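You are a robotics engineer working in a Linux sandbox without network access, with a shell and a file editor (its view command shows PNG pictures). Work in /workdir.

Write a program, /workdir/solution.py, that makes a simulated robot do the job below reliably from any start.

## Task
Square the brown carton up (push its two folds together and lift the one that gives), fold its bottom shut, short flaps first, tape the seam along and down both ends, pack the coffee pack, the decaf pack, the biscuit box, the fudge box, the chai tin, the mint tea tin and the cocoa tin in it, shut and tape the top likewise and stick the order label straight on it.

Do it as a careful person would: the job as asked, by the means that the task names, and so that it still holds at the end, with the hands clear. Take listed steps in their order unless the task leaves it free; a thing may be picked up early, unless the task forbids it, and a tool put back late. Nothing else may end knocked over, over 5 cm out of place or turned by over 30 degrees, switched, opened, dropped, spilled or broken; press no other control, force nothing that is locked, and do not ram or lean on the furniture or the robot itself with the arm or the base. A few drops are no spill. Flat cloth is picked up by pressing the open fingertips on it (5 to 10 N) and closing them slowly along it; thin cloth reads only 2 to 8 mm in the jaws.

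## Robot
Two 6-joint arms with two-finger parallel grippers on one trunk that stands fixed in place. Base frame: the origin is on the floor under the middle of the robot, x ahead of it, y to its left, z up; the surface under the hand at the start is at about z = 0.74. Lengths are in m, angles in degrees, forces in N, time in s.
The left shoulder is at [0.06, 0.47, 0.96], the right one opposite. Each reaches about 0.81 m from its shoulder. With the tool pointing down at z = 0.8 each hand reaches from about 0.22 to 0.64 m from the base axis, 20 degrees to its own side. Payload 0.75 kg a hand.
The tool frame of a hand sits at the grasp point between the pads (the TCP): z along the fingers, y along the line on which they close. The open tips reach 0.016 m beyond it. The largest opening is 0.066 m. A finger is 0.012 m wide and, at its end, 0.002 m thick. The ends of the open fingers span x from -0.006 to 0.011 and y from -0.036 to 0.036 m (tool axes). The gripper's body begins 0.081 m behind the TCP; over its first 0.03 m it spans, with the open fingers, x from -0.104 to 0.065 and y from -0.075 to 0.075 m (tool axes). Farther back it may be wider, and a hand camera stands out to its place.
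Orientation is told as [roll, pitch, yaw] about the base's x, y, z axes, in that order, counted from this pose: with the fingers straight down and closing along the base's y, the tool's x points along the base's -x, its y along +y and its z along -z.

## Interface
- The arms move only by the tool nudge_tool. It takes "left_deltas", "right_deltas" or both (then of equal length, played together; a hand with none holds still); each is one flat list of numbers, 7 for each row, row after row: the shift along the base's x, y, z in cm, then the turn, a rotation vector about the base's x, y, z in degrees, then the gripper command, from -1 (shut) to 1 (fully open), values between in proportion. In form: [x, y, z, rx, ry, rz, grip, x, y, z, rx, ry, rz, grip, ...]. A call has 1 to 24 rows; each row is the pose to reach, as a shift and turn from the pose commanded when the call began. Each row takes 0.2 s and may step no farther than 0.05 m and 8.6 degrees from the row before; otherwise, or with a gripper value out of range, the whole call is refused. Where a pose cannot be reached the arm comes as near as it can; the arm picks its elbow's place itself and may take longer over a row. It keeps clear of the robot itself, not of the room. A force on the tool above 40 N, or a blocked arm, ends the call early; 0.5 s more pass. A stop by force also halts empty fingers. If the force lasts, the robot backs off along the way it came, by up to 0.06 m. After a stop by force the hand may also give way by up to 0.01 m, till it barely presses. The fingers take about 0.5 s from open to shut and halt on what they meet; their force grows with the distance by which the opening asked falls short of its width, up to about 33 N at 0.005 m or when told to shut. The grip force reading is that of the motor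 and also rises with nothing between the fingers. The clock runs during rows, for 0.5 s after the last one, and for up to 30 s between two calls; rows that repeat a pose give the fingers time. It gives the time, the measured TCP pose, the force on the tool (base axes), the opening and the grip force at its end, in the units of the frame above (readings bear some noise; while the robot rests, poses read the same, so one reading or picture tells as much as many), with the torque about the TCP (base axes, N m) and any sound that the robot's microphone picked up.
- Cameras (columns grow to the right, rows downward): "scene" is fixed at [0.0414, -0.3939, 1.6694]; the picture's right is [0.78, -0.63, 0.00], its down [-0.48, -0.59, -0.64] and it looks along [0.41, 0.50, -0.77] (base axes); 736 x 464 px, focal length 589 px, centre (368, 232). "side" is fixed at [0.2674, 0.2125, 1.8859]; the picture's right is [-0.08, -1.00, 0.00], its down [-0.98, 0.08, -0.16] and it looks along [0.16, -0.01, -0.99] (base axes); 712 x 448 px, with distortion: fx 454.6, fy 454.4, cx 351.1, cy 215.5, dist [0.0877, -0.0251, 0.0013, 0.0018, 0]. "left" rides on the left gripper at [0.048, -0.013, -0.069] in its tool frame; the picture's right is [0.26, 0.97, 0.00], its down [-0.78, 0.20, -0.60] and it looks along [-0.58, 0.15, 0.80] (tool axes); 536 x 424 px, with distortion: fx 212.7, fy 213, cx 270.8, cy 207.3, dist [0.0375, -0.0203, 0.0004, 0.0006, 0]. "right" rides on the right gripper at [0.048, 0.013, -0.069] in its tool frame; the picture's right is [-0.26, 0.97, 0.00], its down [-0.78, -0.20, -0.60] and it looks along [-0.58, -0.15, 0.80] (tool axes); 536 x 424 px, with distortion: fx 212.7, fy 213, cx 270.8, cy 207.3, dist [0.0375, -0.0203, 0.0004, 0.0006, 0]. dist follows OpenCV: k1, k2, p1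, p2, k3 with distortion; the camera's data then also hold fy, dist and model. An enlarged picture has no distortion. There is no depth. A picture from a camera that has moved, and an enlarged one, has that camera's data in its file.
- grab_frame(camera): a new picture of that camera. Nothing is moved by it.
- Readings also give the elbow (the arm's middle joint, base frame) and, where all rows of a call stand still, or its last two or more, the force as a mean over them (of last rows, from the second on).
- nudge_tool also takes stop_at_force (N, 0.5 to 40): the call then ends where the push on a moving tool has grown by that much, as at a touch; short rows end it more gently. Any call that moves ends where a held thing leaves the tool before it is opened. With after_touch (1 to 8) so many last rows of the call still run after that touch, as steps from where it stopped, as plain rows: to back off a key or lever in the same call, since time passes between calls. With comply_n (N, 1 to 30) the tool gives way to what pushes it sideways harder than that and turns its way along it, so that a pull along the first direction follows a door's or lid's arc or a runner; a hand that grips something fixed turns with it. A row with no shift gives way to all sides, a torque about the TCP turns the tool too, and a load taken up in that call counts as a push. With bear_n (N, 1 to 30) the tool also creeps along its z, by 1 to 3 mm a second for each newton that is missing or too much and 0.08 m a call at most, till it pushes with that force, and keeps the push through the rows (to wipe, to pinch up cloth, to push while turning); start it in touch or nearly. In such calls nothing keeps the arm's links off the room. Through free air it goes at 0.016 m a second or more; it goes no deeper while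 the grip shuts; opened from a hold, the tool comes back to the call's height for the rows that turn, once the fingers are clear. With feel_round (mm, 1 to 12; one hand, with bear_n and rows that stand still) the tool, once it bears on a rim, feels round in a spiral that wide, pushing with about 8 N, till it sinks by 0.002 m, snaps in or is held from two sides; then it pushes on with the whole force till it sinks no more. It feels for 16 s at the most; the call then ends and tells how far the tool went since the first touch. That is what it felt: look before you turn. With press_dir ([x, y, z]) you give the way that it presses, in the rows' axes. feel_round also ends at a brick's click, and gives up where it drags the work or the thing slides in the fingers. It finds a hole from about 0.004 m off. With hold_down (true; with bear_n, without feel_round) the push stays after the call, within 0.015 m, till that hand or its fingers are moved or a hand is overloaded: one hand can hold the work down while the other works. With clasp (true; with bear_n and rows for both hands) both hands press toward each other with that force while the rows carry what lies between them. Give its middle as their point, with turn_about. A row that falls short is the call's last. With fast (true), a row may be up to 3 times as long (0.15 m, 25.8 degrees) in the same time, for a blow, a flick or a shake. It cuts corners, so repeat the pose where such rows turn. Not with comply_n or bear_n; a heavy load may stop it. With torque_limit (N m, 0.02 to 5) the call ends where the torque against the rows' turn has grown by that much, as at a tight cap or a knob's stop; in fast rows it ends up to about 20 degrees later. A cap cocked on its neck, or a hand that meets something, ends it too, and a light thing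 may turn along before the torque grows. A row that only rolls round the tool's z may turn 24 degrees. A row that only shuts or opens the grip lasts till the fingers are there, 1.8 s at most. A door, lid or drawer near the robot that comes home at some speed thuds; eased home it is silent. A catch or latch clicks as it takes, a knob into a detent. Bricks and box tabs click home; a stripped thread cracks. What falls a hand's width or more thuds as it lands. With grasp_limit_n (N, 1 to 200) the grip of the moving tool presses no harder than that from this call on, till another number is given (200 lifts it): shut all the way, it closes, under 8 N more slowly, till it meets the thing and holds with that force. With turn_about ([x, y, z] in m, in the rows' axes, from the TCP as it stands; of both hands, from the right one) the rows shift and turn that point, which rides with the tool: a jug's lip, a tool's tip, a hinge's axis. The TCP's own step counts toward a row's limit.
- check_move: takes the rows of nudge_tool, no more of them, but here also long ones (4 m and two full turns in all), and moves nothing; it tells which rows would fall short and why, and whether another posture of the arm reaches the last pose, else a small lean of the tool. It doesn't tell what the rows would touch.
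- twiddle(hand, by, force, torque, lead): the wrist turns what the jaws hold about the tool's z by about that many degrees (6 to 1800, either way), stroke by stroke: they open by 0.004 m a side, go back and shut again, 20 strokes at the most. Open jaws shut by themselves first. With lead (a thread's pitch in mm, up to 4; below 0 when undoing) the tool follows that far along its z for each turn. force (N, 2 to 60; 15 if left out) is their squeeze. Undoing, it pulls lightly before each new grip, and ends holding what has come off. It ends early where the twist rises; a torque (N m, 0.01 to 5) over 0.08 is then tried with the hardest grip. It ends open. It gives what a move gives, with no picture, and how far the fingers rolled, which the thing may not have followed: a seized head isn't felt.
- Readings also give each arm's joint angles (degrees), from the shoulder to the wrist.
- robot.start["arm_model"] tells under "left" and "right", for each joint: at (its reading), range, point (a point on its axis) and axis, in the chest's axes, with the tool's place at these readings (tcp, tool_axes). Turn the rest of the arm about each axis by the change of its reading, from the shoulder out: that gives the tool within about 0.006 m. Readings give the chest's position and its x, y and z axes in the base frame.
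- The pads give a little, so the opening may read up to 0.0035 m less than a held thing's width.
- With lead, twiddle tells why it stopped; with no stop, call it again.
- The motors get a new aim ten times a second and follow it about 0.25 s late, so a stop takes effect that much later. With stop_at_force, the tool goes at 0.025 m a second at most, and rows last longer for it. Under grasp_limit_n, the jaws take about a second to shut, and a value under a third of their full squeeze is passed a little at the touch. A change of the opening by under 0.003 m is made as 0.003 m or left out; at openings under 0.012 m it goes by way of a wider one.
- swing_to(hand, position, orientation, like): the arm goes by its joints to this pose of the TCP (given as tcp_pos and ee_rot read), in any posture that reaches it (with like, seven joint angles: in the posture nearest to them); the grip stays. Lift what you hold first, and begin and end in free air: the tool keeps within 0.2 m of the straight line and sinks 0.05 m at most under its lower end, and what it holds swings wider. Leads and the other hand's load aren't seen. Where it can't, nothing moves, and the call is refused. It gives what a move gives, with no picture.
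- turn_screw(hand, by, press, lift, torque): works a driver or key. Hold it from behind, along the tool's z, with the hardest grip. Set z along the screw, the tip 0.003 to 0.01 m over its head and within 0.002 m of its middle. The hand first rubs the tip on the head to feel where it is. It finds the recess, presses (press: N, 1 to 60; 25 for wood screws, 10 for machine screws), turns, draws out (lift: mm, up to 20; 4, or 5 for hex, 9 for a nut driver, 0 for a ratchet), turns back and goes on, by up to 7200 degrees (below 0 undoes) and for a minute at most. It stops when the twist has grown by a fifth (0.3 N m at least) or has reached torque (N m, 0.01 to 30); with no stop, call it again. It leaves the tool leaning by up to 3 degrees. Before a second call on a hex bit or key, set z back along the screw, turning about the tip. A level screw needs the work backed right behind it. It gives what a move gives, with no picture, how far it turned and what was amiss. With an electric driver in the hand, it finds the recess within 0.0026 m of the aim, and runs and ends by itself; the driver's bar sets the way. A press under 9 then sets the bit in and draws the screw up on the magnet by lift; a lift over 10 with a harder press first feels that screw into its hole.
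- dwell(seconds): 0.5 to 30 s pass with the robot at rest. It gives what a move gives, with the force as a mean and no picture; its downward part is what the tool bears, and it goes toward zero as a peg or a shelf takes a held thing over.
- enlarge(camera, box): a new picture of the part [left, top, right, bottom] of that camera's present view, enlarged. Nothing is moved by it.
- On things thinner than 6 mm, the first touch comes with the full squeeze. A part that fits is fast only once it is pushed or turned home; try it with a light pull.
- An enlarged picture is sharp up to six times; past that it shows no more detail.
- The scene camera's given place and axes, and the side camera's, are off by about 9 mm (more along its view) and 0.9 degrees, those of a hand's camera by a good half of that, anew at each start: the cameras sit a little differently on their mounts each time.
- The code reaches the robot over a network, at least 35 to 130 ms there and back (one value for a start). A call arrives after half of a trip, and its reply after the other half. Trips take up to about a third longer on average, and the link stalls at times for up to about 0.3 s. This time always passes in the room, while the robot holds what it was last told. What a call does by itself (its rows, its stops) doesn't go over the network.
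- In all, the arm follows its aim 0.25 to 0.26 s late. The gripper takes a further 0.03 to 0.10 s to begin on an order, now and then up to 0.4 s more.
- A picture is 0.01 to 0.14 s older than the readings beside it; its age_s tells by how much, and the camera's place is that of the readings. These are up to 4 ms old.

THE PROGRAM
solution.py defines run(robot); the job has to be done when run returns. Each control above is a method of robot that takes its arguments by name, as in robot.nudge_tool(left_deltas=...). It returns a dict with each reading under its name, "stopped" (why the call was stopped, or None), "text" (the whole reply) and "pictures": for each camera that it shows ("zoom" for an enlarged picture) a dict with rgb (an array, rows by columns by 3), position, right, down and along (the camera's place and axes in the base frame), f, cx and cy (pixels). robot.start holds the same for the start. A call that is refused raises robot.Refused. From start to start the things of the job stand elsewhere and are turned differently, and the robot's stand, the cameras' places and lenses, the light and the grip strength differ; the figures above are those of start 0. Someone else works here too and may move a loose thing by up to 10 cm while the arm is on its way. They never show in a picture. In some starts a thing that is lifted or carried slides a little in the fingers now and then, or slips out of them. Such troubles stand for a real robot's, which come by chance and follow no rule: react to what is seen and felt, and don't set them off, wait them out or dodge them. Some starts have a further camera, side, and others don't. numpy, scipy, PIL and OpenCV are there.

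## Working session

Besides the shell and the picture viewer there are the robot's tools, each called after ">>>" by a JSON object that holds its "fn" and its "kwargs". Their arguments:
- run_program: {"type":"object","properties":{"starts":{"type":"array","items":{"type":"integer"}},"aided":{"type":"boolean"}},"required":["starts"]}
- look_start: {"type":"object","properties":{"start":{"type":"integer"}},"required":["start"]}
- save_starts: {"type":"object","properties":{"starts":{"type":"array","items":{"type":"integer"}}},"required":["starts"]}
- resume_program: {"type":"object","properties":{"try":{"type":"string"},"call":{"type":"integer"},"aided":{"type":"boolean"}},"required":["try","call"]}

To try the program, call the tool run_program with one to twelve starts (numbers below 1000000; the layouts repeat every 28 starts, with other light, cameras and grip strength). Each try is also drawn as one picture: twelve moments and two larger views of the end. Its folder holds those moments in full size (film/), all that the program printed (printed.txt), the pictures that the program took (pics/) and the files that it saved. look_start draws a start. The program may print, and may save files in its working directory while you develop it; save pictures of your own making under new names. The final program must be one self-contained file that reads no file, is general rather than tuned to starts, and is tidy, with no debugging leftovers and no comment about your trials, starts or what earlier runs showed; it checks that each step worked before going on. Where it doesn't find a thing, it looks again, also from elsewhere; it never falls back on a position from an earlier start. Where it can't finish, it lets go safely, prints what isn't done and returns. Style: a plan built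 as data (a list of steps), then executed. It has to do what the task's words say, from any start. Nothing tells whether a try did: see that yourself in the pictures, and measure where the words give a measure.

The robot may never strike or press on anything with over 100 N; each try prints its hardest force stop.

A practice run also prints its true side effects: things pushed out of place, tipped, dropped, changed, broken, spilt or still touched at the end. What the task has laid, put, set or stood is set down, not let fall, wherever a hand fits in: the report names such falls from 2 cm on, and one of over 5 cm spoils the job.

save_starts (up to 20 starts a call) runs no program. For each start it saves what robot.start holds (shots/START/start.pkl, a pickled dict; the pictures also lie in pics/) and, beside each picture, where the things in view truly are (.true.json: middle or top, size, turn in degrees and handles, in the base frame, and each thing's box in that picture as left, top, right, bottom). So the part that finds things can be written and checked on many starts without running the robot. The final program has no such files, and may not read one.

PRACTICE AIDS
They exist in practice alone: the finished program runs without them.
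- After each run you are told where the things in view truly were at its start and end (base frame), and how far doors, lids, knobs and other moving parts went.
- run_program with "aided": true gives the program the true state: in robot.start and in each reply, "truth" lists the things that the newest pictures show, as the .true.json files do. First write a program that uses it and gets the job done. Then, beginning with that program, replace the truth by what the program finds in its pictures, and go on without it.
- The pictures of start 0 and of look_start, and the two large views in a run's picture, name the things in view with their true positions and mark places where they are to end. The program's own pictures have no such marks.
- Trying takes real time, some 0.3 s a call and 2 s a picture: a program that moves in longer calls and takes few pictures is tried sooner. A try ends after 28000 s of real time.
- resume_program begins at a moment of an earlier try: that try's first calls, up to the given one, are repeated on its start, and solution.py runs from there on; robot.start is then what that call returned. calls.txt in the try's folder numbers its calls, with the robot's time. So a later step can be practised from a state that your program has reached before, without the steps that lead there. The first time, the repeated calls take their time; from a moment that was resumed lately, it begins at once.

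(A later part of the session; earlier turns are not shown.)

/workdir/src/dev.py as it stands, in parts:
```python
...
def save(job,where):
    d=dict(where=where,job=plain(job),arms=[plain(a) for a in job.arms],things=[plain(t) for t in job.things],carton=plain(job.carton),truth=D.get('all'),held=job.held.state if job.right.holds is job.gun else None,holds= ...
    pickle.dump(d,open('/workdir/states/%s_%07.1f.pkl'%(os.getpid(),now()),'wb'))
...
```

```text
truly, at the start (base frame, m): brown carton middle [0.45, 0.115, 0.742], turned -90.0 degrees; coffee pack middle [0.34, 0.4, 0.757], turned 113.0 degrees; brown carton inside top [0.405, 0.115, 0.828], turned -90.0 degrees; decaf pack middle [0.501, 0.296, 0.757], turned -92.0 degrees; biscuit box middle [0.618, 0.315, 0.755], turned -50.0 degrees; fudge box middle [0.638, 0.139, 0.754], turned 56.0 degrees; chai tin middle [0.518, 0.513, 0.758], turned -165.0 degrees; mint tea tin middle [0.341, 0.506, 0.758], turned -32.0 degrees; cocoa tin middle [0.457, 0.405, 0.758], turned -176.0 degrees; order label middle [0.695, -0.27, 0.815], turned -90.0 degrees; brown carton back bottom flap middle [0.356, -0.055, 0.752], turned to 0.0 degrees (shut 90.0, open 0.0); brown carton right bottom flap middle [0.36, -0.09, 0.745], turned to -0.0 degrees (shut 90.0, open 0.0); brown carton front bottom flap middle [0.356, 0.115, 0.742], turned to 0.0 degrees (shut 90.0, open 0.0); brown carton left bottom flap middle [0.36, 0.15, 0.749], turned to 0.0 degrees (shut 90.0, open 0.0); brown carton back wall middle [0.45, -0.055, 0.752], turned to 178.0 degrees (shut 90.0, open 0.0); brown carton right wall middle [0.45, -0.09, 0.745], turned to 2.0 degrees (shut 90.0, open 0.0)
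truly, at the end (base frame, m): brown carton middle [0.427, 0.03, 0.792], turned -20.0 degrees; coffee pack middle [0.372, 0.02, 0.764], turned 161.0 degrees; brown carton inside top [0.396, -0.052, 0.748], turned -20.0 degrees; decaf pack middle [0.484, -0.021, 0.764], turned -21.0 degrees; biscuit box middle [0.333, -0.095, 0.762], turned -20.0 degrees; fudge box middle [0.44, -0.135, 0.761], turned -20.0 degrees; chai tin middle [0.464, -0.08, 0.765], turned 69.0 degrees; mint tea tin middle [0.403, -0.056, 0.761], turned -20.0 degrees; cocoa tin middle [0.354, -0.039, 0.765], turned 161.0 degrees; order label middle [0.383, -0.093, 0.845], turned -110.0 degrees; brown carton back top flap middle [0.387, -0.095, 0.843], turned to 90.2 degrees (shut 90.0, open 0.0); brown carton front top flap middle [0.412, -0.011, 0.843], turned to 90.2 degrees (shut 90.0, open 0.0); red tape gun middle [0.461, -0.328, 0.769], turned 10.0 degrees; brown carton right top flap middle [0.473, -0.082, 0.839], turned to 90.0 degrees (shut 90.0, open 0.0); brown carton left top flap middle [0.326, -0.024, 0.839], turned to 90.0 degrees (shut 90.0, open 0.0); brown carton back wall middle [0.372, -0.135, 0.792], turned to 92.3 degrees (shut 90.0, open 0.0)
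truly, parts that move: brown carton back bottom flap turns from 90 (shut) to 0 (open) degrees: 0 at the start, -0.3 to 90.3 on the way, 90 at the end; brown carton right bottom flap turns from 90 (shut) to 0 (open) degrees: -0 at the start, -0 to 152.4 on the way, 89.7 at the end; brown carton front bottom flap turns from 90 (shut) to 0 (open) degrees: 0 at the start, 0 to 90.4 on the way, 90 at the end; brown carton left bottom flap turns from 90 (shut) to 0 (open) degrees: 0 at the start, 0 to 154.6 on the way, 89.7 at the end; brown carton back wall turns from 90 (shut) to 0 (open) degrees: 178 at the start, 45 to 178 on the way, 92.3 at the end; brown carton right wall turns from 90 (shut) to 0 (open) degrees: 2 at the start, 2 to 135 on the way, 87.7 at the end; brown carton back top flap turns from 90 (shut) to 0 (open) degrees: 0 at the start, -0.2 to 90.3 on the way, 90.2 at the end; brown carton right top flap turns from 90 (shut) to 0 (open) degrees: -0 at the start, -0 to 129.5 on the way, 90 at the end
Done.

start 141: the program ran to its end; ended at 1141 s after 751 calls; force stops 0; side effects: none; picture: runs/219_start141/film.png
truly, at the start (base frame, m): brown carton middle [0.408, 0.033, 0.742], turned -78.0 degrees; coffee pack middle [0.328, 0.335, 0.757], turned 0.0 degrees; brown carton inside top [0.365, 0.023, 0.828], turned -78.0 degrees; decaf pack middle [0.347, 0.465, 0.757], turned 122.0 degrees; biscuit box middle [0.499, 0.283, 0.755], turned 96.0 degrees; fudge box middle [0.666, 0.375, 0.754], turned 103.0 degrees; chai tin middle [0.64, 0.279, 0.758], turned -71.0 degrees; mint tea tin middle [0.449, 0.468, 0.758], turned 162.0 degrees; cocoa tin middle [0.361, 0.208, 0.758], turned -166.0 degrees; order label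 middle [0.73, -0.256, 0.815], turned -62.0 degrees; brown carton left bottom flap middle [0.313, 0.048, 0.749], turned to 0.0 degrees (shut 90.0, open 0.0); brown carton front bottom flap middle [0.316, 0.013, 0.742], turned to 0.0 degrees (shut 90.0, open 0.0); brown carton left wall middle [0.401, 0.067, 0.749], turned to 2.0 degrees (shut 90.0, open 0.0); brown carton back bottom flap middle [0.352, -0.153, 0.752], turned to 0.0 degrees (shut 90.0, open 0.0); brown carton back wall middle [0.443, -0.133, 0.752], turned to 178.0 degrees (shut 90.0, open 0.0); brown carton left top flap middle [0.489, 0.086, 0.749], turned to 0.0 degrees (shut 90.0, open 0.0)
truly, at the end (base frame, m): brown carton middle [0.424, 0.024, 0.792], turned -22.0 degrees; coffee pack middle [0.372, 0.016, 0.764], turned -21.0 degrees; brown carton inside top [0.391, -0.056, 0.748], turned -22.0 degrees; decaf pack middle [0.474, -0.025, 0.764], turned 157.0 degrees; biscuit box middle [0.327, -0.096, 0.762], turned 157.0 degrees; fudge box middle [0.426, -0.137, 0.761], turned 158.0 degrees; chai tin middle [0.457, -0.086, 0.765], turned -112.0 degrees; mint tea tin middle [0.399, -0.063, 0.761], turned 66.0 degrees; cocoa tin middle [0.344, -0.041, 0.765], turned 157.0 degrees; order label middle [0.379, -0.101, 0.845], turned -113.0 degrees; brown carton back top flap middle [0.38, -0.098, 0.843], turned to 90.2 degrees (shut 90.0, open 0.0); brown carton front top flap middle [0.407, -0.015, 0.843], turned to 90.2 degrees (shut 90.0, open 0.0); brown carton left top flap middle [0.321, -0.025, 0.839], turned to 90.0 degrees (shut 90.0, open 0.0); brown carton back wall middle [0.363, -0.138, 0.792], turned to 92.2 degrees (shut 90.0, open 0.0); brown carton right top flap middle [0.466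, -0.088, 0.839], turned to 90.0 degrees (shut 90.0, open 0.0); red tape gun middle [0.456, -0.373, 0.769], turned 15.0 degrees
truly, parts that move: brown carton left bottom flap turns from 90 (shut) to 0 (open) degrees: 0 at the start, 0 to 154 on the way, 89.7 at the end; brown carton front bottom flap turns from 90 (shut) to 0 (open) degrees: 0 at the start, 0 to 90.4 on the way, 90 at the end; brown carton left wall turns from 90 (shut) to 0 (open) degrees: 2 at the start, 2 to 135 on the way, 87.8 at the end; brown carton back bottom flap turns from 90 (shut) to 0 (open) degrees: 0 at the start, -0.3 to 90.4 on the way, 90 at the end; brown carton back wall turns from 90 (shut) to 0 (open) degrees: 178 at the start, 45 to 178 on the way, 92.2 at the end; brown carton left top flap turns from 90 (shut) to 0 (open) degrees: 0 at the start, 0 to 127.5 on the way, 90 at the end; brown carton back top flap turns from 90 (shut) to 0 (open) degrees: 0 at the start, -0.8 to 90.3 on the way, 90.2 at the end; brown carton front top flap turns from 90 (shut) to 0 (open) degrees: 0 at the start, 0 to 90.3 on the way, 90.2 at the end
pack the chai tin: stopped in row 6 (left hand): the held thing left the tool; the commanded pose is now the measured one
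Done.

start 142: the program ran to its end; ended at 1127 s after 732 calls; force stops 1, the hardest at 40 N; side effects: none; picture: runs/219_start142/film.png
truly, at the start (base frame, m): brown carton middle [0.438, -0.018, 0.742], turned -89.0 degrees; coffee pack middle [0.412, 0.181, 0.757], turned 102.0 degrees; brown carton inside top [0.394, -0.018, 0.828], turned -89.0 degrees; decaf pack middle [0.637, 0.222, 0.757], turned 70.0 degrees; biscuit box middle [0.528, 0.225, 0.755], turned -124.0 degrees; fudge box middle [0.63, 0.378, 0.754], turned -68.0 degrees; chai tin middle [0.314, 0.175, 0.758], turned 170.0 degrees; mint tea tin middle [0.36, 0.369, 0.758], turned 5.0 degrees; cocoa tin middle [0.479, 0.333, 0.758], turned -6.0 degrees; order label middle [0.686, -0.296, 0.815], turned -106.0 degrees; brown carton front bottom flap middle [0.344, -0.019, 0.742], turned to 0.0 degrees (shut 90.0, open 0.0); brown carton left bottom flap middle [0.348, 0.017, 0.749], turned to 0.0 degrees (shut 90.0, open 0.0); brown carton back bottom flap middle [0.346, -0.188, 0.752], turned to 0.0 degrees (shut 90.0, open 0.0); brown carton left wall middle [0.438, 0.018, 0.749], turned to 2.0 degrees (shut 90.0, open 0.0); brown carton back wall middle [0.44, -0.187, 0.752], turned to 178.0 degrees (shut 90.0, open 0.0); brown carton left top flap middle [0.528, 0.019, 0.749], turned to 0.0 degrees (shut 90.0, open 0.0)
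truly, at the end (base frame, m): brown carton middle [0.434, 0.023, 0.792], turned -19.0 degrees; coffee pack middle [0.381, 0.014, 0.764], turned 161.0 degrees; decaf pack middle [0.485, -0.023, 0.764], turned 161.0 degrees; biscuit box middle [0.34, -0.101, 0.762], turned 161.0 degrees; fudge box middle [0.442, -0.136, 0.761], turned -19.0 degrees; chai tin middle [0.471, -0.084, 0.765], turned -20.0 degrees; mint tea tin middle [0.413, -0.066, 0.761], turned -109.0 degrees; cocoa tin middle [0.359, -0.044, 0.765], turned -20.0 degrees; order label middle [0.394, -0.1, 0.845], turned -108.0 degrees; brown carton back top flap middle [0.398, -0.102, 0.843], turned to 90.2 degrees (shut 90.0, open 0.0); brown carton front top flap middle [0.42, -0.017, 0.843], turned to 90.2 degrees (shut 90.0, open 0.0); brown carton left top flap middle [0.335, -0.032, 0.839], turned to 90.0 degrees (shut 90.0, open 0.0); brown carton back wall middle [0.383, -0.143, 0.792], turned to 92.3 degrees (shut 90.0, open 0.0); brown carton right top flap middle [0.483, -0.087, 0.839], turned to 90.0 degrees (shut 90.0, open 0.0); red tape gun middle [0.414, -0.425, 0.769], turned 10.0 degrees; brown carton left wall middle [0.294, -0.02, 0.792], turned to 87.7 degrees (shut 90.0, open 0.0)
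truly, parts that move: brown carton front bottom flap turns from 90 (shut) to 0 (open) degrees: 0 at the start, 0 to 90.3 on the way, 90 at the end; brown carton left bottom flap turns from 90 (shut) to 0 (open) degrees: 0 at the start, 0 to 153.6 on the way, 89.7 at the end; brown carton back bottom flap turns from 90 (shut) to 0 (open) degrees: 0 at the start, -0.3 to 90.3 on the way, 90 at the end; brown carton left wall turns from 90 (shut) to 0 (open) degrees: 2 at the start, 2 to 135 on the way, 87.7 at the end; brown carton back wall turns from 90 (shut) to 0 (open) degrees: 178 at the start, 45 to 178 on the way, 92.3 at the end; brown carton left top flap turns from 90 (shut) to 0 (open) degrees: 0 at the start, 0 to 129.5 on the way, 90 at the end; brown carton front top flap turns from 90 (shut) to 0 (open) degrees: 0 at the start, -0.6 to 90.3 on the way, 90.2 at the end; brown carton back top flap turns from 90 (shut) to 0 (open) degrees: 0 at the start, -1.8 to 90.3 on the way, 90.2 at the end
Done.

start 143: the program ran to its end; ended at 1191 s after 770 calls; force stops 0; side effects: none; picture: runs/219_start143/film.png
truly, at the start (base frame, m): brown carton middle [0.382, -0.042, 0.742], turned -93.0 degrees; coffee pack middle [0.33, 0.193, 0.757], turned 96.0 degrees; brown carton inside top [0.338, -0.04, 0.828], turned -93.0 degrees; decaf pack middle [0.42, 0.185, 0.757], turned 114.0 degrees; biscuit box middle [0.516, 0.173, 0.755], turned -90.0 degrees; fudge box middle [0.572, 0.002, 0.754], turned -92.0 degrees; chai tin middle [0.589, 0.359, 0.758], turned 19.0 degrees; mint tea tin middle [0.331, 0.407, 0.758], turned -38.0 degrees; cocoa tin middle [0.508, 0.296, 0.758], turned 43.0 degrees; order label middle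 [0.7, -0.373, 0.815], turned -84.0 degrees; brown carton left wall middle [0.384, -0.007, 0.749], turned to 2.0 degrees (shut 90.0, open 0.0); brown carton left bottom flap middle [0.294, -0.003, 0.749], turned to 0.0 degrees (shut 90.0, open 0.0); brown carton front bottom flap middle [0.288, -0.038, 0.742], turned to 0.0 degrees (shut 90.0, open 0.0); brown carton left top flap middle [0.474, -0.012, 0.749], turned to 0.0 degrees (shut 90.0, open 0.0); brown carton front top flap middle [0.476, -0.047, 0.742], turned to 0.0 degrees (shut 90.0, open 0.0); brown carton back wall middle [0.374, -0.212, 0.752], turned to 178.0 degrees (shut 90.0, open 0.0)
truly, at the end (base frame, m): brown carton middle [0.415, 0.027, 0.792], turned -21.0 degrees; coffee pack middle [0.36, 0.02, 0.764], turned -21.0 degrees; brown carton inside top [0.384, -0.054, 0.748], turned -21.0 degrees; decaf pack middle [0.458, -0.018, 0.764], turned 158.0 degrees; biscuit box middle [0.319, -0.096, 0.762], turned -21.0 degrees; fudge box middle [0.415, -0.132, 0.761], turned 159.0 degrees; chai tin middle [0.448, -0.081, 0.765], turned -21.0 degrees; mint tea tin middle [0.388, -0.058, 0.761], turned -111.0 degrees; cocoa tin middle [0.335, -0.038, 0.765], turned 69.0 degrees; order label middle [0.373, -0.098, 0.845], turned -111.0 degrees; brown carton back top flap middle [0.373, -0.097, 0.843], turned to 90.2 degrees (shut 90.0, open 0.0); brown carton front top flap middle [0.399, -0.013, 0.843], turned to 90.2 degrees (shut 90.0, open 0.0); brown carton right top flap middle [0.459, -0.084, 0.839], turned to 90.0 degrees (shut 90.0, open 0.0); brown carton back wall middle [0.358, -0.137, 0.792], turned to 91.9 degrees (shut 90.0, open 0.0); brown carton left top flap middle [0.313,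 -0.026, 0.839], turned to 90.0 degrees (shut 90.0, open 0.0); red tape gun middle [0.412, -0.475, 0.769], turned 11.0 degrees
truly, parts that move: brown carton left wall turns from 90 (shut) to 0 (open) degrees: 2 at the start, 2 to 135 on the way, 88.1 at the end; brown carton left bottom flap turns from 90 (shut) to 0 (open) degrees: 0 at the start, 0 to 154 on the way, 89.7 at the end; brown carton front bottom flap turns from 90 (shut) to 0 (open) degrees: 0 at the start, 0 to 90.4 on the way, 90 at the end; brown carton left top flap turns from 90 (shut) to 0 (open) degrees: 0 at the start, 0 to 129.5 on the way, 90 at the end; brown carton front top flap turns from 90 (shut) to 0 (open) degrees: 0 at the start, 0 to 90.3 on the way, 90.2 at the end; brown carton back wall turns from 90 (shut) to 0 (open) degrees: 178 at the start, 45 to 178 on the way, 91.9 at the end; brown carton back top flap turns from 90 (shut) to 0 (open) degrees: 0 at the start, -1.9 to 90.3 on the way, 90.2 at the end; brown carton right top flap turns from 90 (shut) to 0 (open) degrees: -0 at the start, -0 to 129.5 on the way, 90 at the end
pack the biscuit box: stopped in row 5 (left hand): the held thing left the tool; the commanded pose is now the measured one
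pack the biscuit box: stopped in row 5 (left hand): the held thing left the tool; the commanded pose is now the measured one
Done.

start 144: the program ran to its end; ended at 1110 s after 712 calls; force stops 0; side effects: none; picture: runs/219_start144/film.png
truly, at the start (base frame, m): brown carton middle [0.4, -0.085, 0.742], turned -90.0 degrees; coffee pack middle [0.304, 0.172, 0.757], turned -114.0 degrees; brown carton inside top [0.355, -0.085, 0.828], turned -90.0 degrees; decaf pack middle [0.42, 0.333, 0.757], turned 74.0 degrees; biscuit box middle [0.461, 0.151, 0.755], turned 24.0 degrees; fudge box middle [0.603, -0.041, 0.754], turned -148.0 degrees; chai tin middle [0.575, 0.096, 0.758], turned 164.0 degrees; mint tea tin middle [0.5, 0.245, 0.758], turned 106.0 degrees; cocoa tin middle [0.618, 0.211, 0.758], turned 14.0 degrees; order label middle [0.645, -0.47, 0.815], turned -90.0 degrees; brown carton back wall middle [0.4, -0.255, 0.752], turned to 178.0 degrees (shut 90.0, open 0.0); brown carton back bottom flap middle [0.306, -0.255, 0.752], turned to 0.0 degrees (shut 90.0, open 0.0); brown carton front bottom flap middle [0.306, -0.085, 0.742], turned to 0.0 degrees (shut 90.0, open 0.0); brown carton left wall middle [0.4, -0.05, 0.749], turned to 2.0 degrees (shut 90.0, open 0.0); brown carton back top flap middle [0.494, -0.255, 0.752], turned to 0.0 degrees (shut 90.0, open 0.0); brown carton left bottom flap middle [0.31, -0.05, 0.749], turned to 0.0 degrees (shut 90.0, open 0.0)
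truly, at the end (base frame, m): brown carton middle [0.421, 0.028, 0.792], turned -22.0 degrees; coffee pack middle [0.366, 0.023, 0.764], turned 157.0 degrees; brown carton inside top [0.388, -0.052, 0.748], turned -22.0 degrees; decaf pack middle [0.464, -0.018, 0.764], turned -22.0 degrees; biscuit box middle [0.323, -0.092, 0.762], turned -22.0 degrees; fudge box middle [0.421, -0.132, 0.761], turned 158.0 degrees; chai tin middle [0.448, -0.08, 0.765], turned 157.0 degrees; mint tea tin middle [0.393, -0.057, 0.761], turned 68.0 degrees; cocoa tin middle [0.341, -0.033, 0.765], turned 157.0 degrees; order label middle [0.374, -0.091, 0.845], turned -113.0 degrees; brown carton back top flap middle [0.378, -0.095, 0.843], turned to 90.2 degrees (shut 90.0, open 0.0); brown carton front top flap middle [0.405, -0.012, 0.843], turned to 90.2 degrees (shut 90.0, open 0.0); brown carton right top flap middle [0.464, -0.085, 0.839], turned to 90.0 degrees (shut 90.0, open 0.0); brown carton back wall middle [0.361, -0.135, 0.792], turned to 92.2 degrees (shut 90.0, open 0.0); brown carton left top flap middle [0.319, -0.022, 0.839], turned to 90.0 degrees (shut 90.0, open 0.0); brown carton right wall middle [0.504, -0.1, 0.792], turned to 87.8 degrees (shut 90.0, open 0.0)
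truly, parts that move: brown carton back wall turns from 90 (shut) to 0 (open) degrees: 178 at the start, 45 to 178 on the way, 92.2 at the end; brown carton back bottom flap turns from 90 (shut) to 0 (open) degrees: 0 at the start, -3.3 to 90.4 on the way, 90 at the end; brown carton front bottom flap turns from 90 (shut) to 0 (open) degrees: 0 at the start, 0 to 90.4 on the way, 90 at the end; brown carton left wall turns from 90 (shut) to 0 (open) degrees: 2 at the start, 2 to 135 on the way, 87.8 at the end; brown carton back top flap turns from 90 (shut) to 0 (open) degrees: 0 at the start, -1.9 to 90.3 on the way, 90.2 at the end; brown carton left bottom flap turns from 90 (shut) to 0 (open) degrees: 0 at the start, 0 to 155.4 on the way, 89.7 at the end; brown carton left top flap turns from 90 (shut) to 0 (open) degrees: 0 at the start, 0 to 129.5 on the way, 90 at the end; brown carton front top flap turns from 90 (shut) to 0 (open) degrees: 0 at the start, -0.2 to 90.3 on the way, 90.2 at the end
Done.

start 145: the program ran to its end; ended at 1116 s after 734 calls; force stops 0; side effects: none; picture: runs/219_start145/film.png
truly, at the start (base frame, m): brown carton middle [0.404, 0.021, 0.742], turned -68.0 degrees; coffee pack middle [0.341, 0.291, 0.757], turned -17.0 degrees; brown carton inside top [0.363, 0.004, 0.828], turned -68.0 degrees; decaf pack middle [0.584, 0.496, 0.757], turned 74.0 degrees; biscuit box middle [0.338, 0.536, 0.755], turned -69.0 degrees; fudge box middle [0.477, 0.249, 0.754], turned 46.0 degrees; chai tin middle [0.311, 0.382, 0.758], turned -159.0 degrees; mint tea tin middle [0.62, 0.116, 0.758], turned -107.0 degrees; cocoa tin middle [0.423, 0.418, 0.758], turned -43.0 degrees; order label middle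 [0.686, -0.287, 0.815], turned -70.0 degrees; brown carton front bottom flap middle [0.317, -0.015, 0.742], turned to 0.0 degrees (shut 90.0, open 0.0); brown carton left bottom flap middle [0.308, 0.019, 0.749], turned to 0.0 degrees (shut 90.0, open 0.0); brown carton left wall middle [0.391, 0.053, 0.749], turned to 2.0 degrees (shut 90.0, open 0.0); brown carton back bottom flap middle [0.381, -0.172, 0.752], turned to 0.0 degrees (shut 90.0, open 0.0); brown carton back wall middle [0.468, -0.137, 0.752], turned to 178.0 degrees (shut 90.0, open 0.0); brown carton right bottom flap middle [0.398, -0.203, 0.745], turned to -0.0 degrees (shut 90.0, open 0.0)
truly, at the end (base frame, m): brown carton middle [0.427, 0.027, 0.792], turned -22.0 degrees; coffee pack middle [0.373, 0.021, 0.764], turned -22.0 degrees; brown carton inside top [0.394, -0.053, 0.748], turned -22.0 degrees; decaf pack middle [0.471, -0.02, 0.764], turned -22.0 degrees; biscuit box middle [0.327, -0.091, 0.762], turned -25.0 degrees; fudge box middle [0.42, -0.131, 0.761], turned -22.0 degrees; chai tin middle [0.457, -0.081, 0.765], turned 67.0 degrees; mint tea tin middle [0.401, -0.056, 0.761], turned -112.0 degrees; cocoa tin middle [0.346, -0.032, 0.765], turned -23.0 degrees; order label middle [0.381, -0.095, 0.845], turned -113.0 degrees; brown carton back top flap middle [0.379, -0.095, 0.843], turned to 90.2 degrees (shut 90.0, open 0.0); brown carton front top flap middle [0.41, -0.013, 0.843], turned to 90.2 degrees (shut 90.0, open 0.0); brown carton left top flap middle [0.322, -0.023, 0.839], turned to 90.0 degrees (shut 90.0, open 0.0); brown carton back wall middle [0.363, -0.135, 0.792], turned to 90.9 degrees (shut 90.0, open 0.0); brown carton right top flap middle [0.467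, -0.084, 0.839], turned to 90.0 degrees (shut 90.0, open 0.0); red tape gun middle [0.419, -0.382, 0.769], turned 6.0 degrees
truly, parts that move: brown carton front bottom flap turns from 90 (shut) to 0 (open) degrees: 0 at the start, 0 to 90.4 on the way, 90 at the end; brown carton left bottom flap turns from 90 (shut) to 0 (open) degrees: 0 at the start, 0 to 153.3 on the way, 89.7 at the end; brown carton left wall turns from 90 (shut) to 0 (open) degrees: 2 at the start, 2 to 135 on the way, 89.1 at the end; brown carton back bottom flap turns from 90 (shut) to 0 (open) degrees: 0 at the start, 0 to 90.5 on the way, 90 at the end; brown carton back wall turns from 90 (shut) to 0 (open) degrees: 178 at the start, 45 to 178 on the way, 90.9 at the end; brown carton right bottom flap turns from 90 (shut) to 0 (open) degrees: -0 at the start, -0 to 153 on the way, 89.7 at the end; brown carton front top flap turns from 90 (shut) to 0 (open) degrees: 0 at the start, 0 to 90.3 on the way, 90.2 at the end; brown carton back top flap turns from 90 (shut) to 0 (open) degrees: 0 at the start, -0.6 to 90.3 on the way, 90.2 at the end
pack the cocoa tin: stopped in row 6 (left hand): the held thing left the tool; the commanded pose is now the measured one
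Done.
```

```bash
cd /workdir; cat /tmp/ends.py; ./py /tmp/ends.py 219; cp v/a.png v/ends219.png; ls runs/219_start137 runs/219_start137/film; cat /tmp/tails.py
```

```text
import sys,glob
from PIL import Image, ImageDraw
R=sys.argv[1]
ds=sorted(glob.glob('/workdir/runs/%s_*'%R),key=lambda d:int(d.split('start')[1]))
W,H=490,310
M=Image.new('RGB',(3*W,((len(ds)+2)//3)*H))
for i,d in enumerate(ds):
    f=sorted(glob.glob(d+'/film/*'))
    im=Image.open(f[-1]).convert('RGB').resize((W,H),Image.LANCZOS)
    ImageDraw.Draw(im).text((4,4),d.split('/')[-1],fill=(255,255,0))
    M.paste(im,((i%3)*W,(i//3)*H))
M.save('/workdir/v/a.png')
runs/219_start137:
calls.txt
film
film.png
pics
printed.txt
solution.py

runs/219_start137/film:
00_0s.png
01_71s.png
02_115s.png
03_172s.png
04_248s.png
05_350s.png
06_485s.png
07_670s.png
08_921s.png
09_1077s.png
10_1259s.png
11_1472s.png
import sys,glob,json,numpy as np,cv2
from PIL import Image, ImageDraw
R=sys.argv[1]; lo,hi=int(sys.argv[2]),int(sys.argv[3])
ds=sorted(glob.glob('/workdir/runs/%s_*'%R),key=lambda d:int(d.split('start')[1]))[lo:hi]
C=np.array([0.393,-0.053,0.84]); a=np.radians(-20); ex=np.array([np.cos(a),np.sin(a),0]); ey=np.array([-np.sin(a),np.cos(a),0])
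S=230
rows=[]
for d in ds:
    row=[]
    for f in sorted(glob.glob(d+'/pics/*_right.json'),key=lambda f:int(f.split('/')[-1].split('_')[0])):
        j=json.load(open(f)); p=np.array(j['position']); rel=p-C; x,y,z=rel@ex,rel@ey,rel[2]
        for end in (1,-1):
            t=C+end*0.124*ex-np.array([0,0,0.035]); v=t-p; al=np.array(j['along'])
            if any(np.linalg.norm([x-end*X,y+Y,z-Z])<0.035 for X,Y,Z in ((0.25, 0.06, 0.12), (0.22, 0.1, 0.1), (0.2, 0.1, 0.16), (0.19, 0.15, 0.2))) and v@al/np.linalg.norm(v)>0.8:
                # rectify the end wall
                us=np.linspace(-0.1,0.1,S); zs=np.linspace(0.02,-0.11,int(S*0.65))
                P=C+end*0.124*ex+us[None,:,None]*ey*end+zs[:,None,None]*np.array([0,0,1.])
                Q=(P-p)@np.array([j['right'],j['down'],j['along']]).T
                K=np.array([[j['f'],0,j['cx']],[0,j['fy'],j['cy']],[0,0,1]])
                uv=cv2.projectPoints(Q.reshape(-1,3),np.zeros(3),np.zeros(3),K,np.array(j['dist'],float))[0].reshape(len(zs),S,2).astype(np.float32)
                im=cv2.remap(np.array(Image.open(f[:-4]+'png').convert('RGB')),uv[...,0],uv[...,1],cv2.INTER_LINEAR)
                im=Image.fromarray(np.clip(im*1.7,0,255).astype(np.uint8)); ImageDraw.Draw(im).text((2,2),'%s #%s %s'%(d.split('start')[1],f.split('/')[-1].split('_')[0],'far' if end>0 else 'near'),fill=(255,255,0)); row.append(im)
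    rows.append(row)
H=int(S*0.65); M=Image.new('RGB',(S*max(map(len,rows)),H*len(rows)))
for i,r in enumerate(rows):
    for k,im in enumerate(r): M.paste(im,(k*S,i*H))
M.save('/workdir/v/a.png'); print(M.size,[len(r) for r in rows])
```

View /workdir/v/ends219.png

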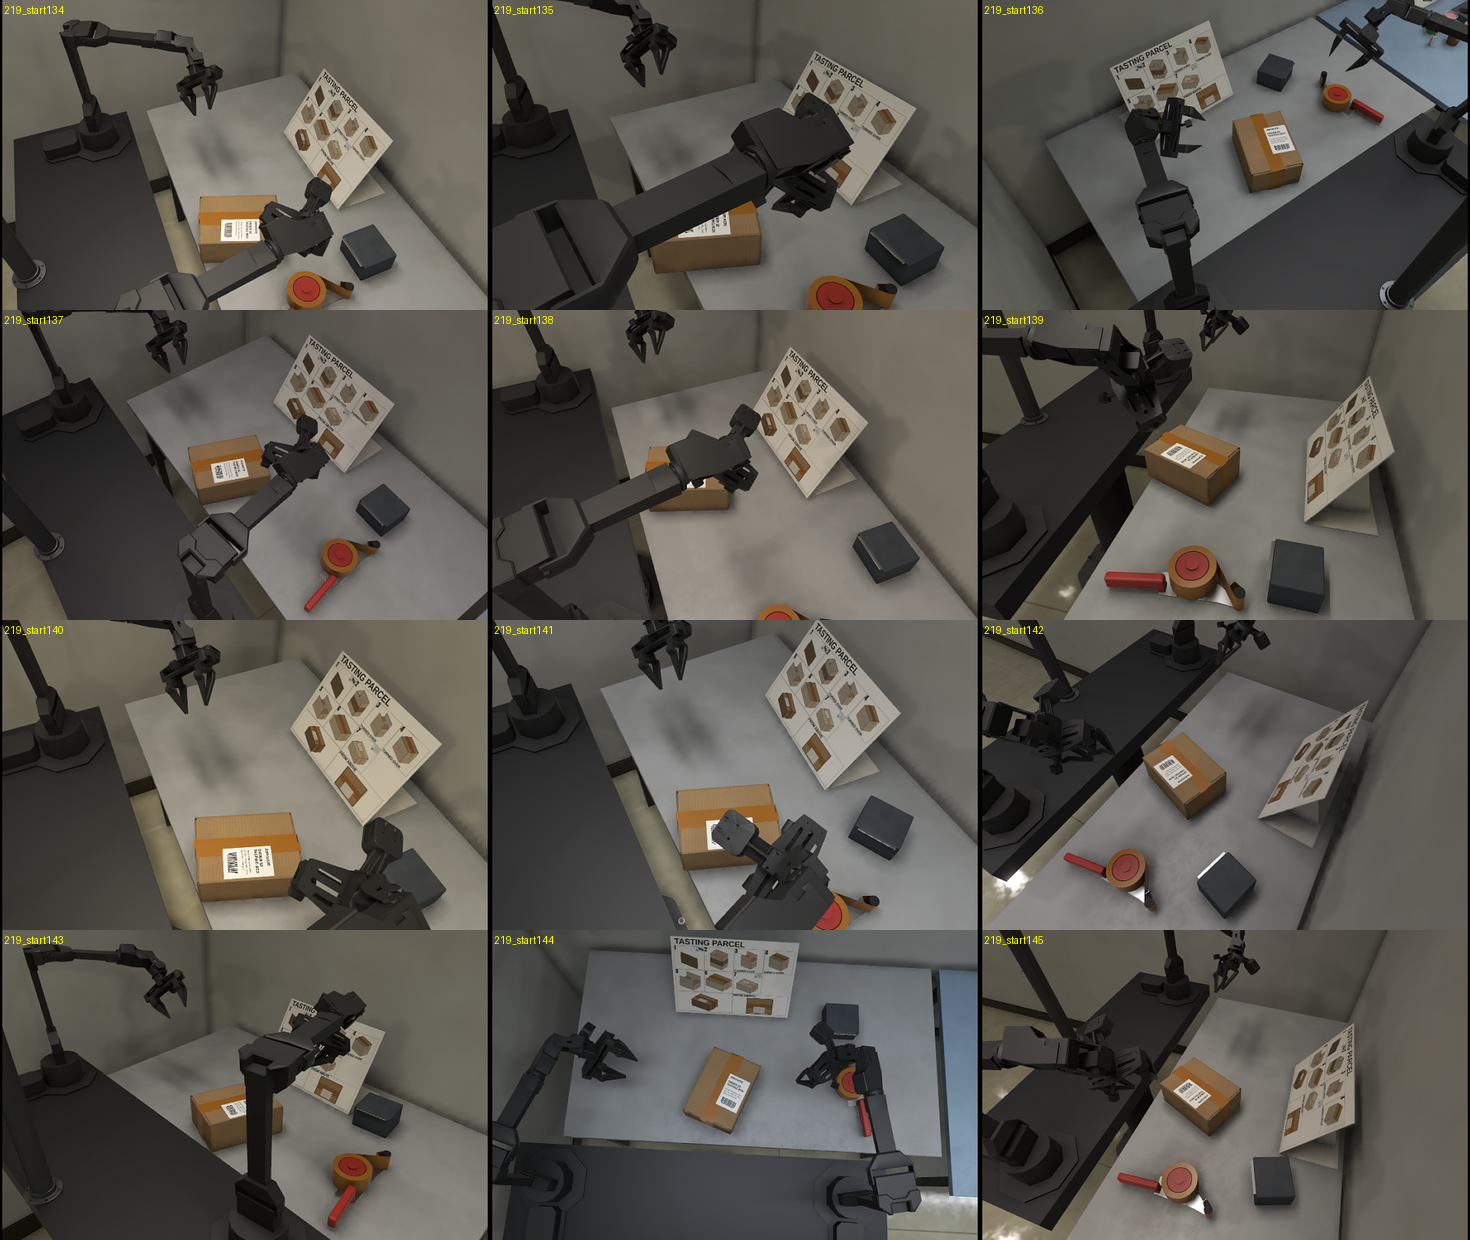

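```bash
cd /workdir; ./py /tmp/tails.py 219 0 12; cp v/a.png v/tails219.png
```

```text
(920, 1788) [2, 3, 3, 4, 2, 2, 2, 3, 3, 3, 2, 2]
```

View /workdir/v/tails219.png

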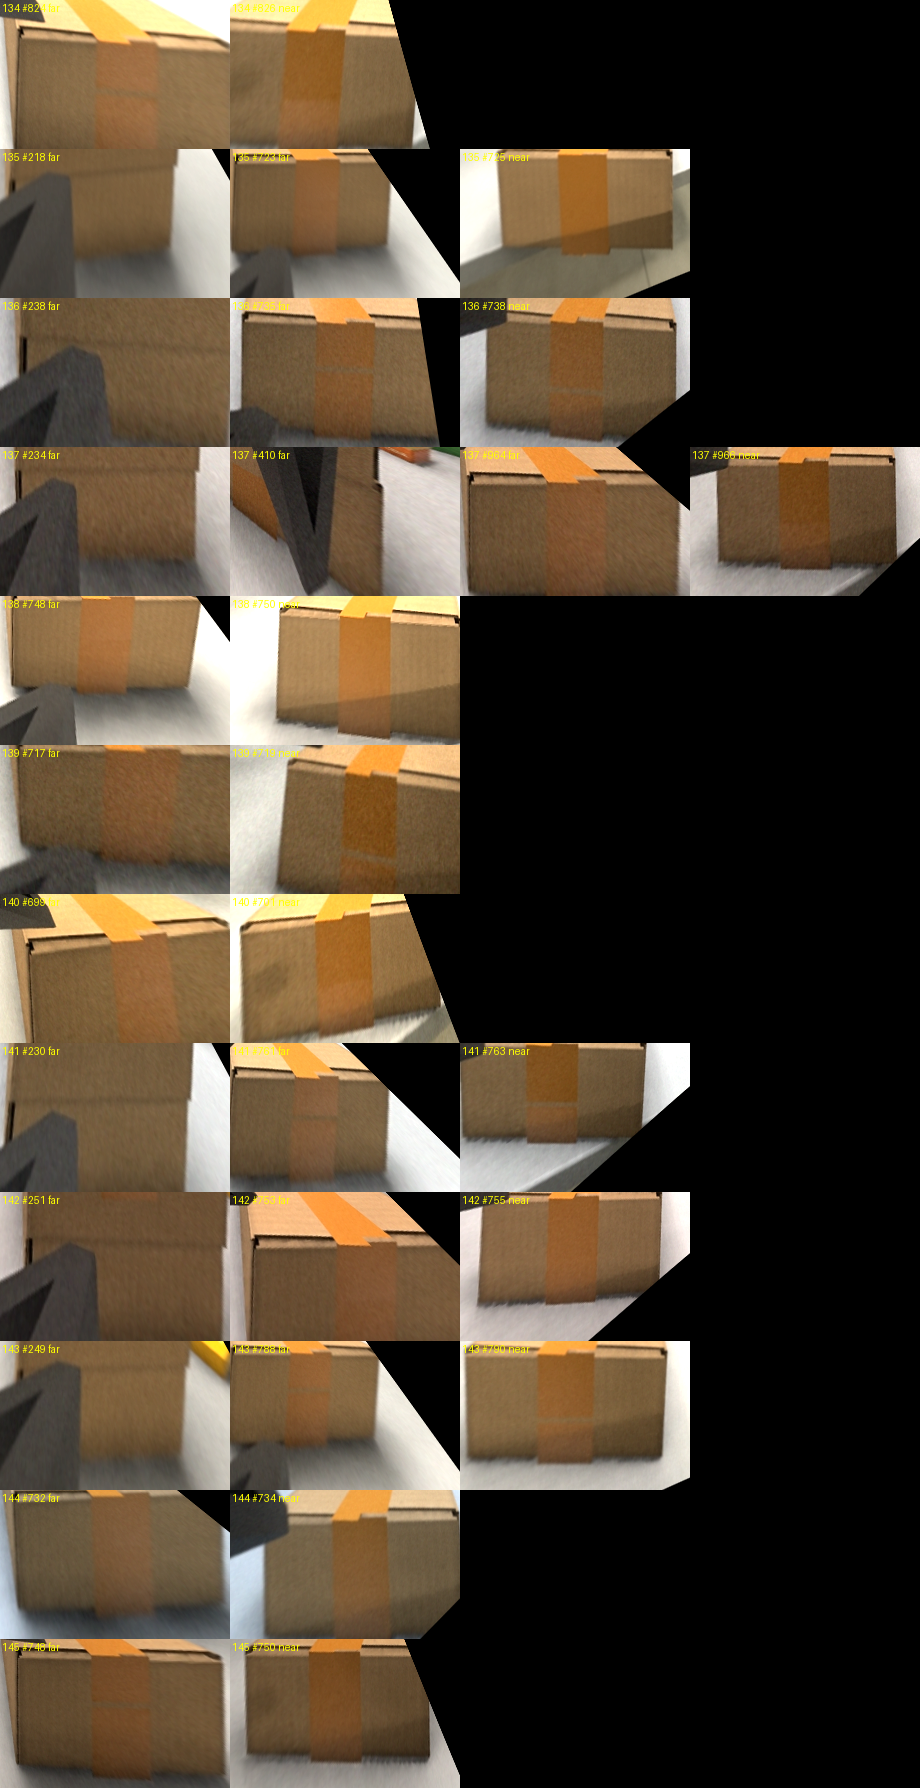

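```bash
cd /workdir; awk '$1>=640' runs/219_start137/calls.txt | tr '\n' ';' | sed 's/ s nudge_tool/n/g; s/ s grab_frame/G/g; s/ s enlarge/E/g'; echo; ls runs/219_start137/pics | grep png | tail -150 | tr '\n' ' '
```

```text
640 1021.1G;641 1022.3n;642 1022.4G;643 1023.4n;644 1023.6G;645 1024.6n;646 1025.5n;647 1026.5n;648 1027.5n;649 1029.0n;650 1030.8n;651 1031.0G;652 1032.1n;653 1032.9n;654 1034.2n;655 1035.0n;656 1036.2n;657 1037.5n;658 1038.7n;659 1042.1n;660 1044.0n;661 1045.5n;662 1046.9n;663 1048.4n;664 1049.8n;665 1051.1n;666 1052.7n;667 1054.6n;668 1054.7G;669 1055.8n;670 1057.0n;671 1057.9n;672 1058.7n;673 1059.6n;674 1061.0n;675 1062.1n;676 1063.1n;677 1064.5n;678 1066.1n;679 1068.6n;680 1071.5n;681 1076.6n;682 1081.2n;683 1085.9n;684 1086.0G;685 1087.6n;686 1088.5n;687 1089.8n;688 1092.2n;689 1093.2n;690 1093.3G;691 1097.9n;692 1098.0G;693 1098.2G;694 1100.9n;695 1101.1G;696 1101.2G;697 1103.1n;698 1104.5n;699 1106.0n;700 1107.5n;701 1110.2n;702 1110.3G;703 1110.5G;704 1113.2n;705 1113.3G;706 1113.5G;707 1116.3n;708 1116.4G;709 1116.5G;710 1118.9n;711 1119.0G;712 1119.2G;713 1123.0n;714 1123.8n;715 1123.9G;716 1124.1G;717 1125.6n;718 1126.4n;719 1129.5n;720 1132.8n;721 1136.4n;722 1138.6n;723 1143.3n;724 1143.5G;725 1147.0n;726 1147.1G;727 1151.7n;728 1155.9n;729 1156.8n;730 1157.0G;731 1158.1n;732 1158.2G;733 1159.3n;734 1160.3n;735 1162.0n;736 1163.4n;737 1163.6G;738 1169.3n;739 1174.4n;740 1175.6n;741 1175.7G;742 1176.9n;743 1177.9n;744 1178.1G;745 1179.2n;746 1179.3G;747 1180.4n;748 1180.5G;749 1181.7n;750 1181.8G;751 1183.1n;752 1184.0n;753 1185.1n;754 1186.1n;755 1187.4n;756 1189.2n;757 1189.4G;758 1190.6n;759 1191.6n;760 1192.9n;761 1193.7n;762 1195.0n;763 1196.3n;764 1197.5n;765 1200.8n;766 1202.6n;767 1204.1n;768 1205.5n;769 1207.0n;770 1208.4n;771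 1209.7n;772 1211.4n;773 1213.2n;774 1213.4G;775 1214.5n;776 1215.7n;777 1216.6n;778 1217.6n;779 1218.5n;780 1219.7n;781 1220.8n;782 1221.8n;783 1223.2n;784 1224.8n;785 1227.3n;786 1230.2n;787 1234.7n;788 1238.8n;789 1242.8n;790 1243.0G;791 1244.5n;792 1245.8n;793 1248.1n;794 1249.6n;795 1249.7G;796 1254.1n;797 1254.3G;798 1254.4G;799 1257.2n;800 1257.3G;801 1257.5G;802 1259.3n;803 1260.8n;804 1262.2n;805 1263.6n;806 1266.4n;807 1266.5G;808 1266.7G;809 1269.4n;810 1269.5G;811 1269.7G;812 1272.5n;813 1272.6G;814 1272.8G;815 1275.1n;816 1275.2G;817 1275.4G;818 1279.2n;819 1280.0n;820 1280.2G;821 1280.3G;822 1281.8n;823 1285.1n;824 1288.3n;825 1292.0n;826 1294.0n;827 1298.7n;828 1298.8G;829 1302.3n;830 1302.5G;831 1307.0n;832 1311.4n;833 1312.3n;834 1312.4G;835 1313.5n;836 1313.6G;837 1314.7n;838 1315.8n;839 1317.4n;840 1318.9n;841 1319.0G;842 1324.6n;843 1329.6n;844 1330.8n;845 1331.0G;846 1332.1n;847 1333.1n;848 1333.2G;849 1334.3n;850 1334.5G;851 1335.7n;852 1335.8G;853 1336.9n;854 1337.0G;855 1338.1n;856 1339.0n;857 1340.0n;858 1341.1n;859 1342.4n;860 1344.2n;861 1344.4G;862 1345.5n;863 1346.4n;864 1347.7n;865 1348.5n;866 1349.8n;867 1351.1n;868 1352.3n;869 1355.6n;870 1357.4n;871 1358.9n;872 1360.3n;873 1361.8n;874 1363.2n;875 1364.5n;876 1366.1n;877 1368.0n;878 1368.1G;879 1369.1n;880 1370.4n;881 1371.2n;882 1372.0n;883 1372.9n;884 1374.2n;885 1375.2n;886 1376.3n;887 1377.3n;888 1378.8n;889 1380.4n;890 1382.9n;891 1385.8n;892 1391.0n;893 1395.6n;894 1400.2n;895 1400.4G;896 1401.9n;897 1403.1n;898 1405.4n;899 1406.5n;900 1406.6G;901 1411.0n;902 1411.1G;903 1411.3G;904 1414.0n;905 1414.1G;906 1414.3G;907 1417.7n;908 1417.9G;909 1423.2n;910 1423.3G;911 1424.4n;912 1428.6n;913 1428.7G;914 1428.8G;915 1430.7n;916 1432.1n;917 1433.0n;918 1434.6n;919 1438.7n;920 1438.8G;921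 1443.3n;922 1443.4G;923 1444.5n;924 1445.3n;925 1447.8n;926 1450.6n;927 1451.5n;928 1452.3n;929 1453.1n;930 1454.4n;931 1455.8n;932 1458.2n;933 1459.5n;934 1463.2n;935 1464.2n;936 1467.5n;937 1468.7n;938 1471.5n;939 1471.6G;940 1471.7G;
385_left.png 386_right.png 388_left.png 389_right.png 394_right.png 397_right.png 404_right.png 410_right.png 413_right.png 418_left.png 432_right.png 434_left.png 435_right.png 437_left.png 438_right.png 460_left.png 462_left.png 468_right.png 481_left.png 483_left.png 484_right.png 486_left.png 487_right.png 505_left.png 507_left.png 512_right.png 524_left.png 526_left.png 527_right.png 529_left.png 530_right.png 547_left.png 550_left.png 551_left.png 552_left.png 556_left.png 559_left.png 564_right.png 577_left.png 579_left.png 581_left.png 582_right.png 584_left.png 585_right.png 589_right.png 596_left.png 597_right.png 600_left.png 601_right.png 605_left.png 606_right.png 613_left.png 614_right.png 616_left.png 617_right.png 622_left.png 623_right.png 636_left.png 637_right.png 639_left.png 640_right.png 643_right.png 650_left.png 651_right.png 653_left.png 654_right.png 657_left.png 658_right.png 667_right.png 669_right.png 673_right.png 675_right.png 680_right.png 684_right.png 687_right.png 689_right.png 691_right.png 694_right.png 701_right.png 718_right.png 735_right.png 741_right.png 743_left.png 744_right.png 746_left.png 747_right.png 753_left.png 754_right.png 756_left.png 757_right.png 759_left.png 760_right.png 762_left.png 763_right.png 766_left.png 767_right.png 776_right.png 778_right.png 782_right.png 784_right.png 789_right.png 793_right.png 796_right.png 798_right.png 800_right.png 802_right.png 809_right.png 827_right.png 843_right.png 848_right.png 850_left.png 851_right.png 853_left.png 854_right.png 861_left.png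 862_right.png 864_left.png 865_right.png 867_left.png 868_right.png 870_left.png 871_right.png 874_left.png 875_right.png 882_right.png 884_right.png 888_right.png 890_right.png 895_right.png 900_right.png 903_right.png 905_right.png 907_right.png 909_right.png 916_right.png 933_right.png 951_right.png 956_right.png 958_left.png 959_right.png 961_left.png 962_right.png 964_right.png 966_right.png 969_right.png 970_right.png 976_right.png 978_left.png 995_left.png 996_right.png 
```

```bash
cd /workdir; cat > /tmp/m.py <<'E'
from PIL import Image, ImageDraw
d='/workdir/runs/219_start137/pics/'
fs=['701_right','718_right','743_left','744_right','746_left','747_right','809_right','827_right','850_left','851_right','853_left','854_right']
M=Image.new('RGB',(4*480,3*380))
for i,f in enumerate(fs):
    im=Image.open(d+f+'.png').convert('RGB').resize((480,380)).point(lambda v:min(255,int(v*1.4))); ImageDraw.Draw(im).text((3,3),f,fill=(255,255,0)); M.paste(im,((i%4)*480,(i//4)*380))
M.save('/workdir/v/a.png')
E
./py /tmp/m.py
```

```text
(no output)
```

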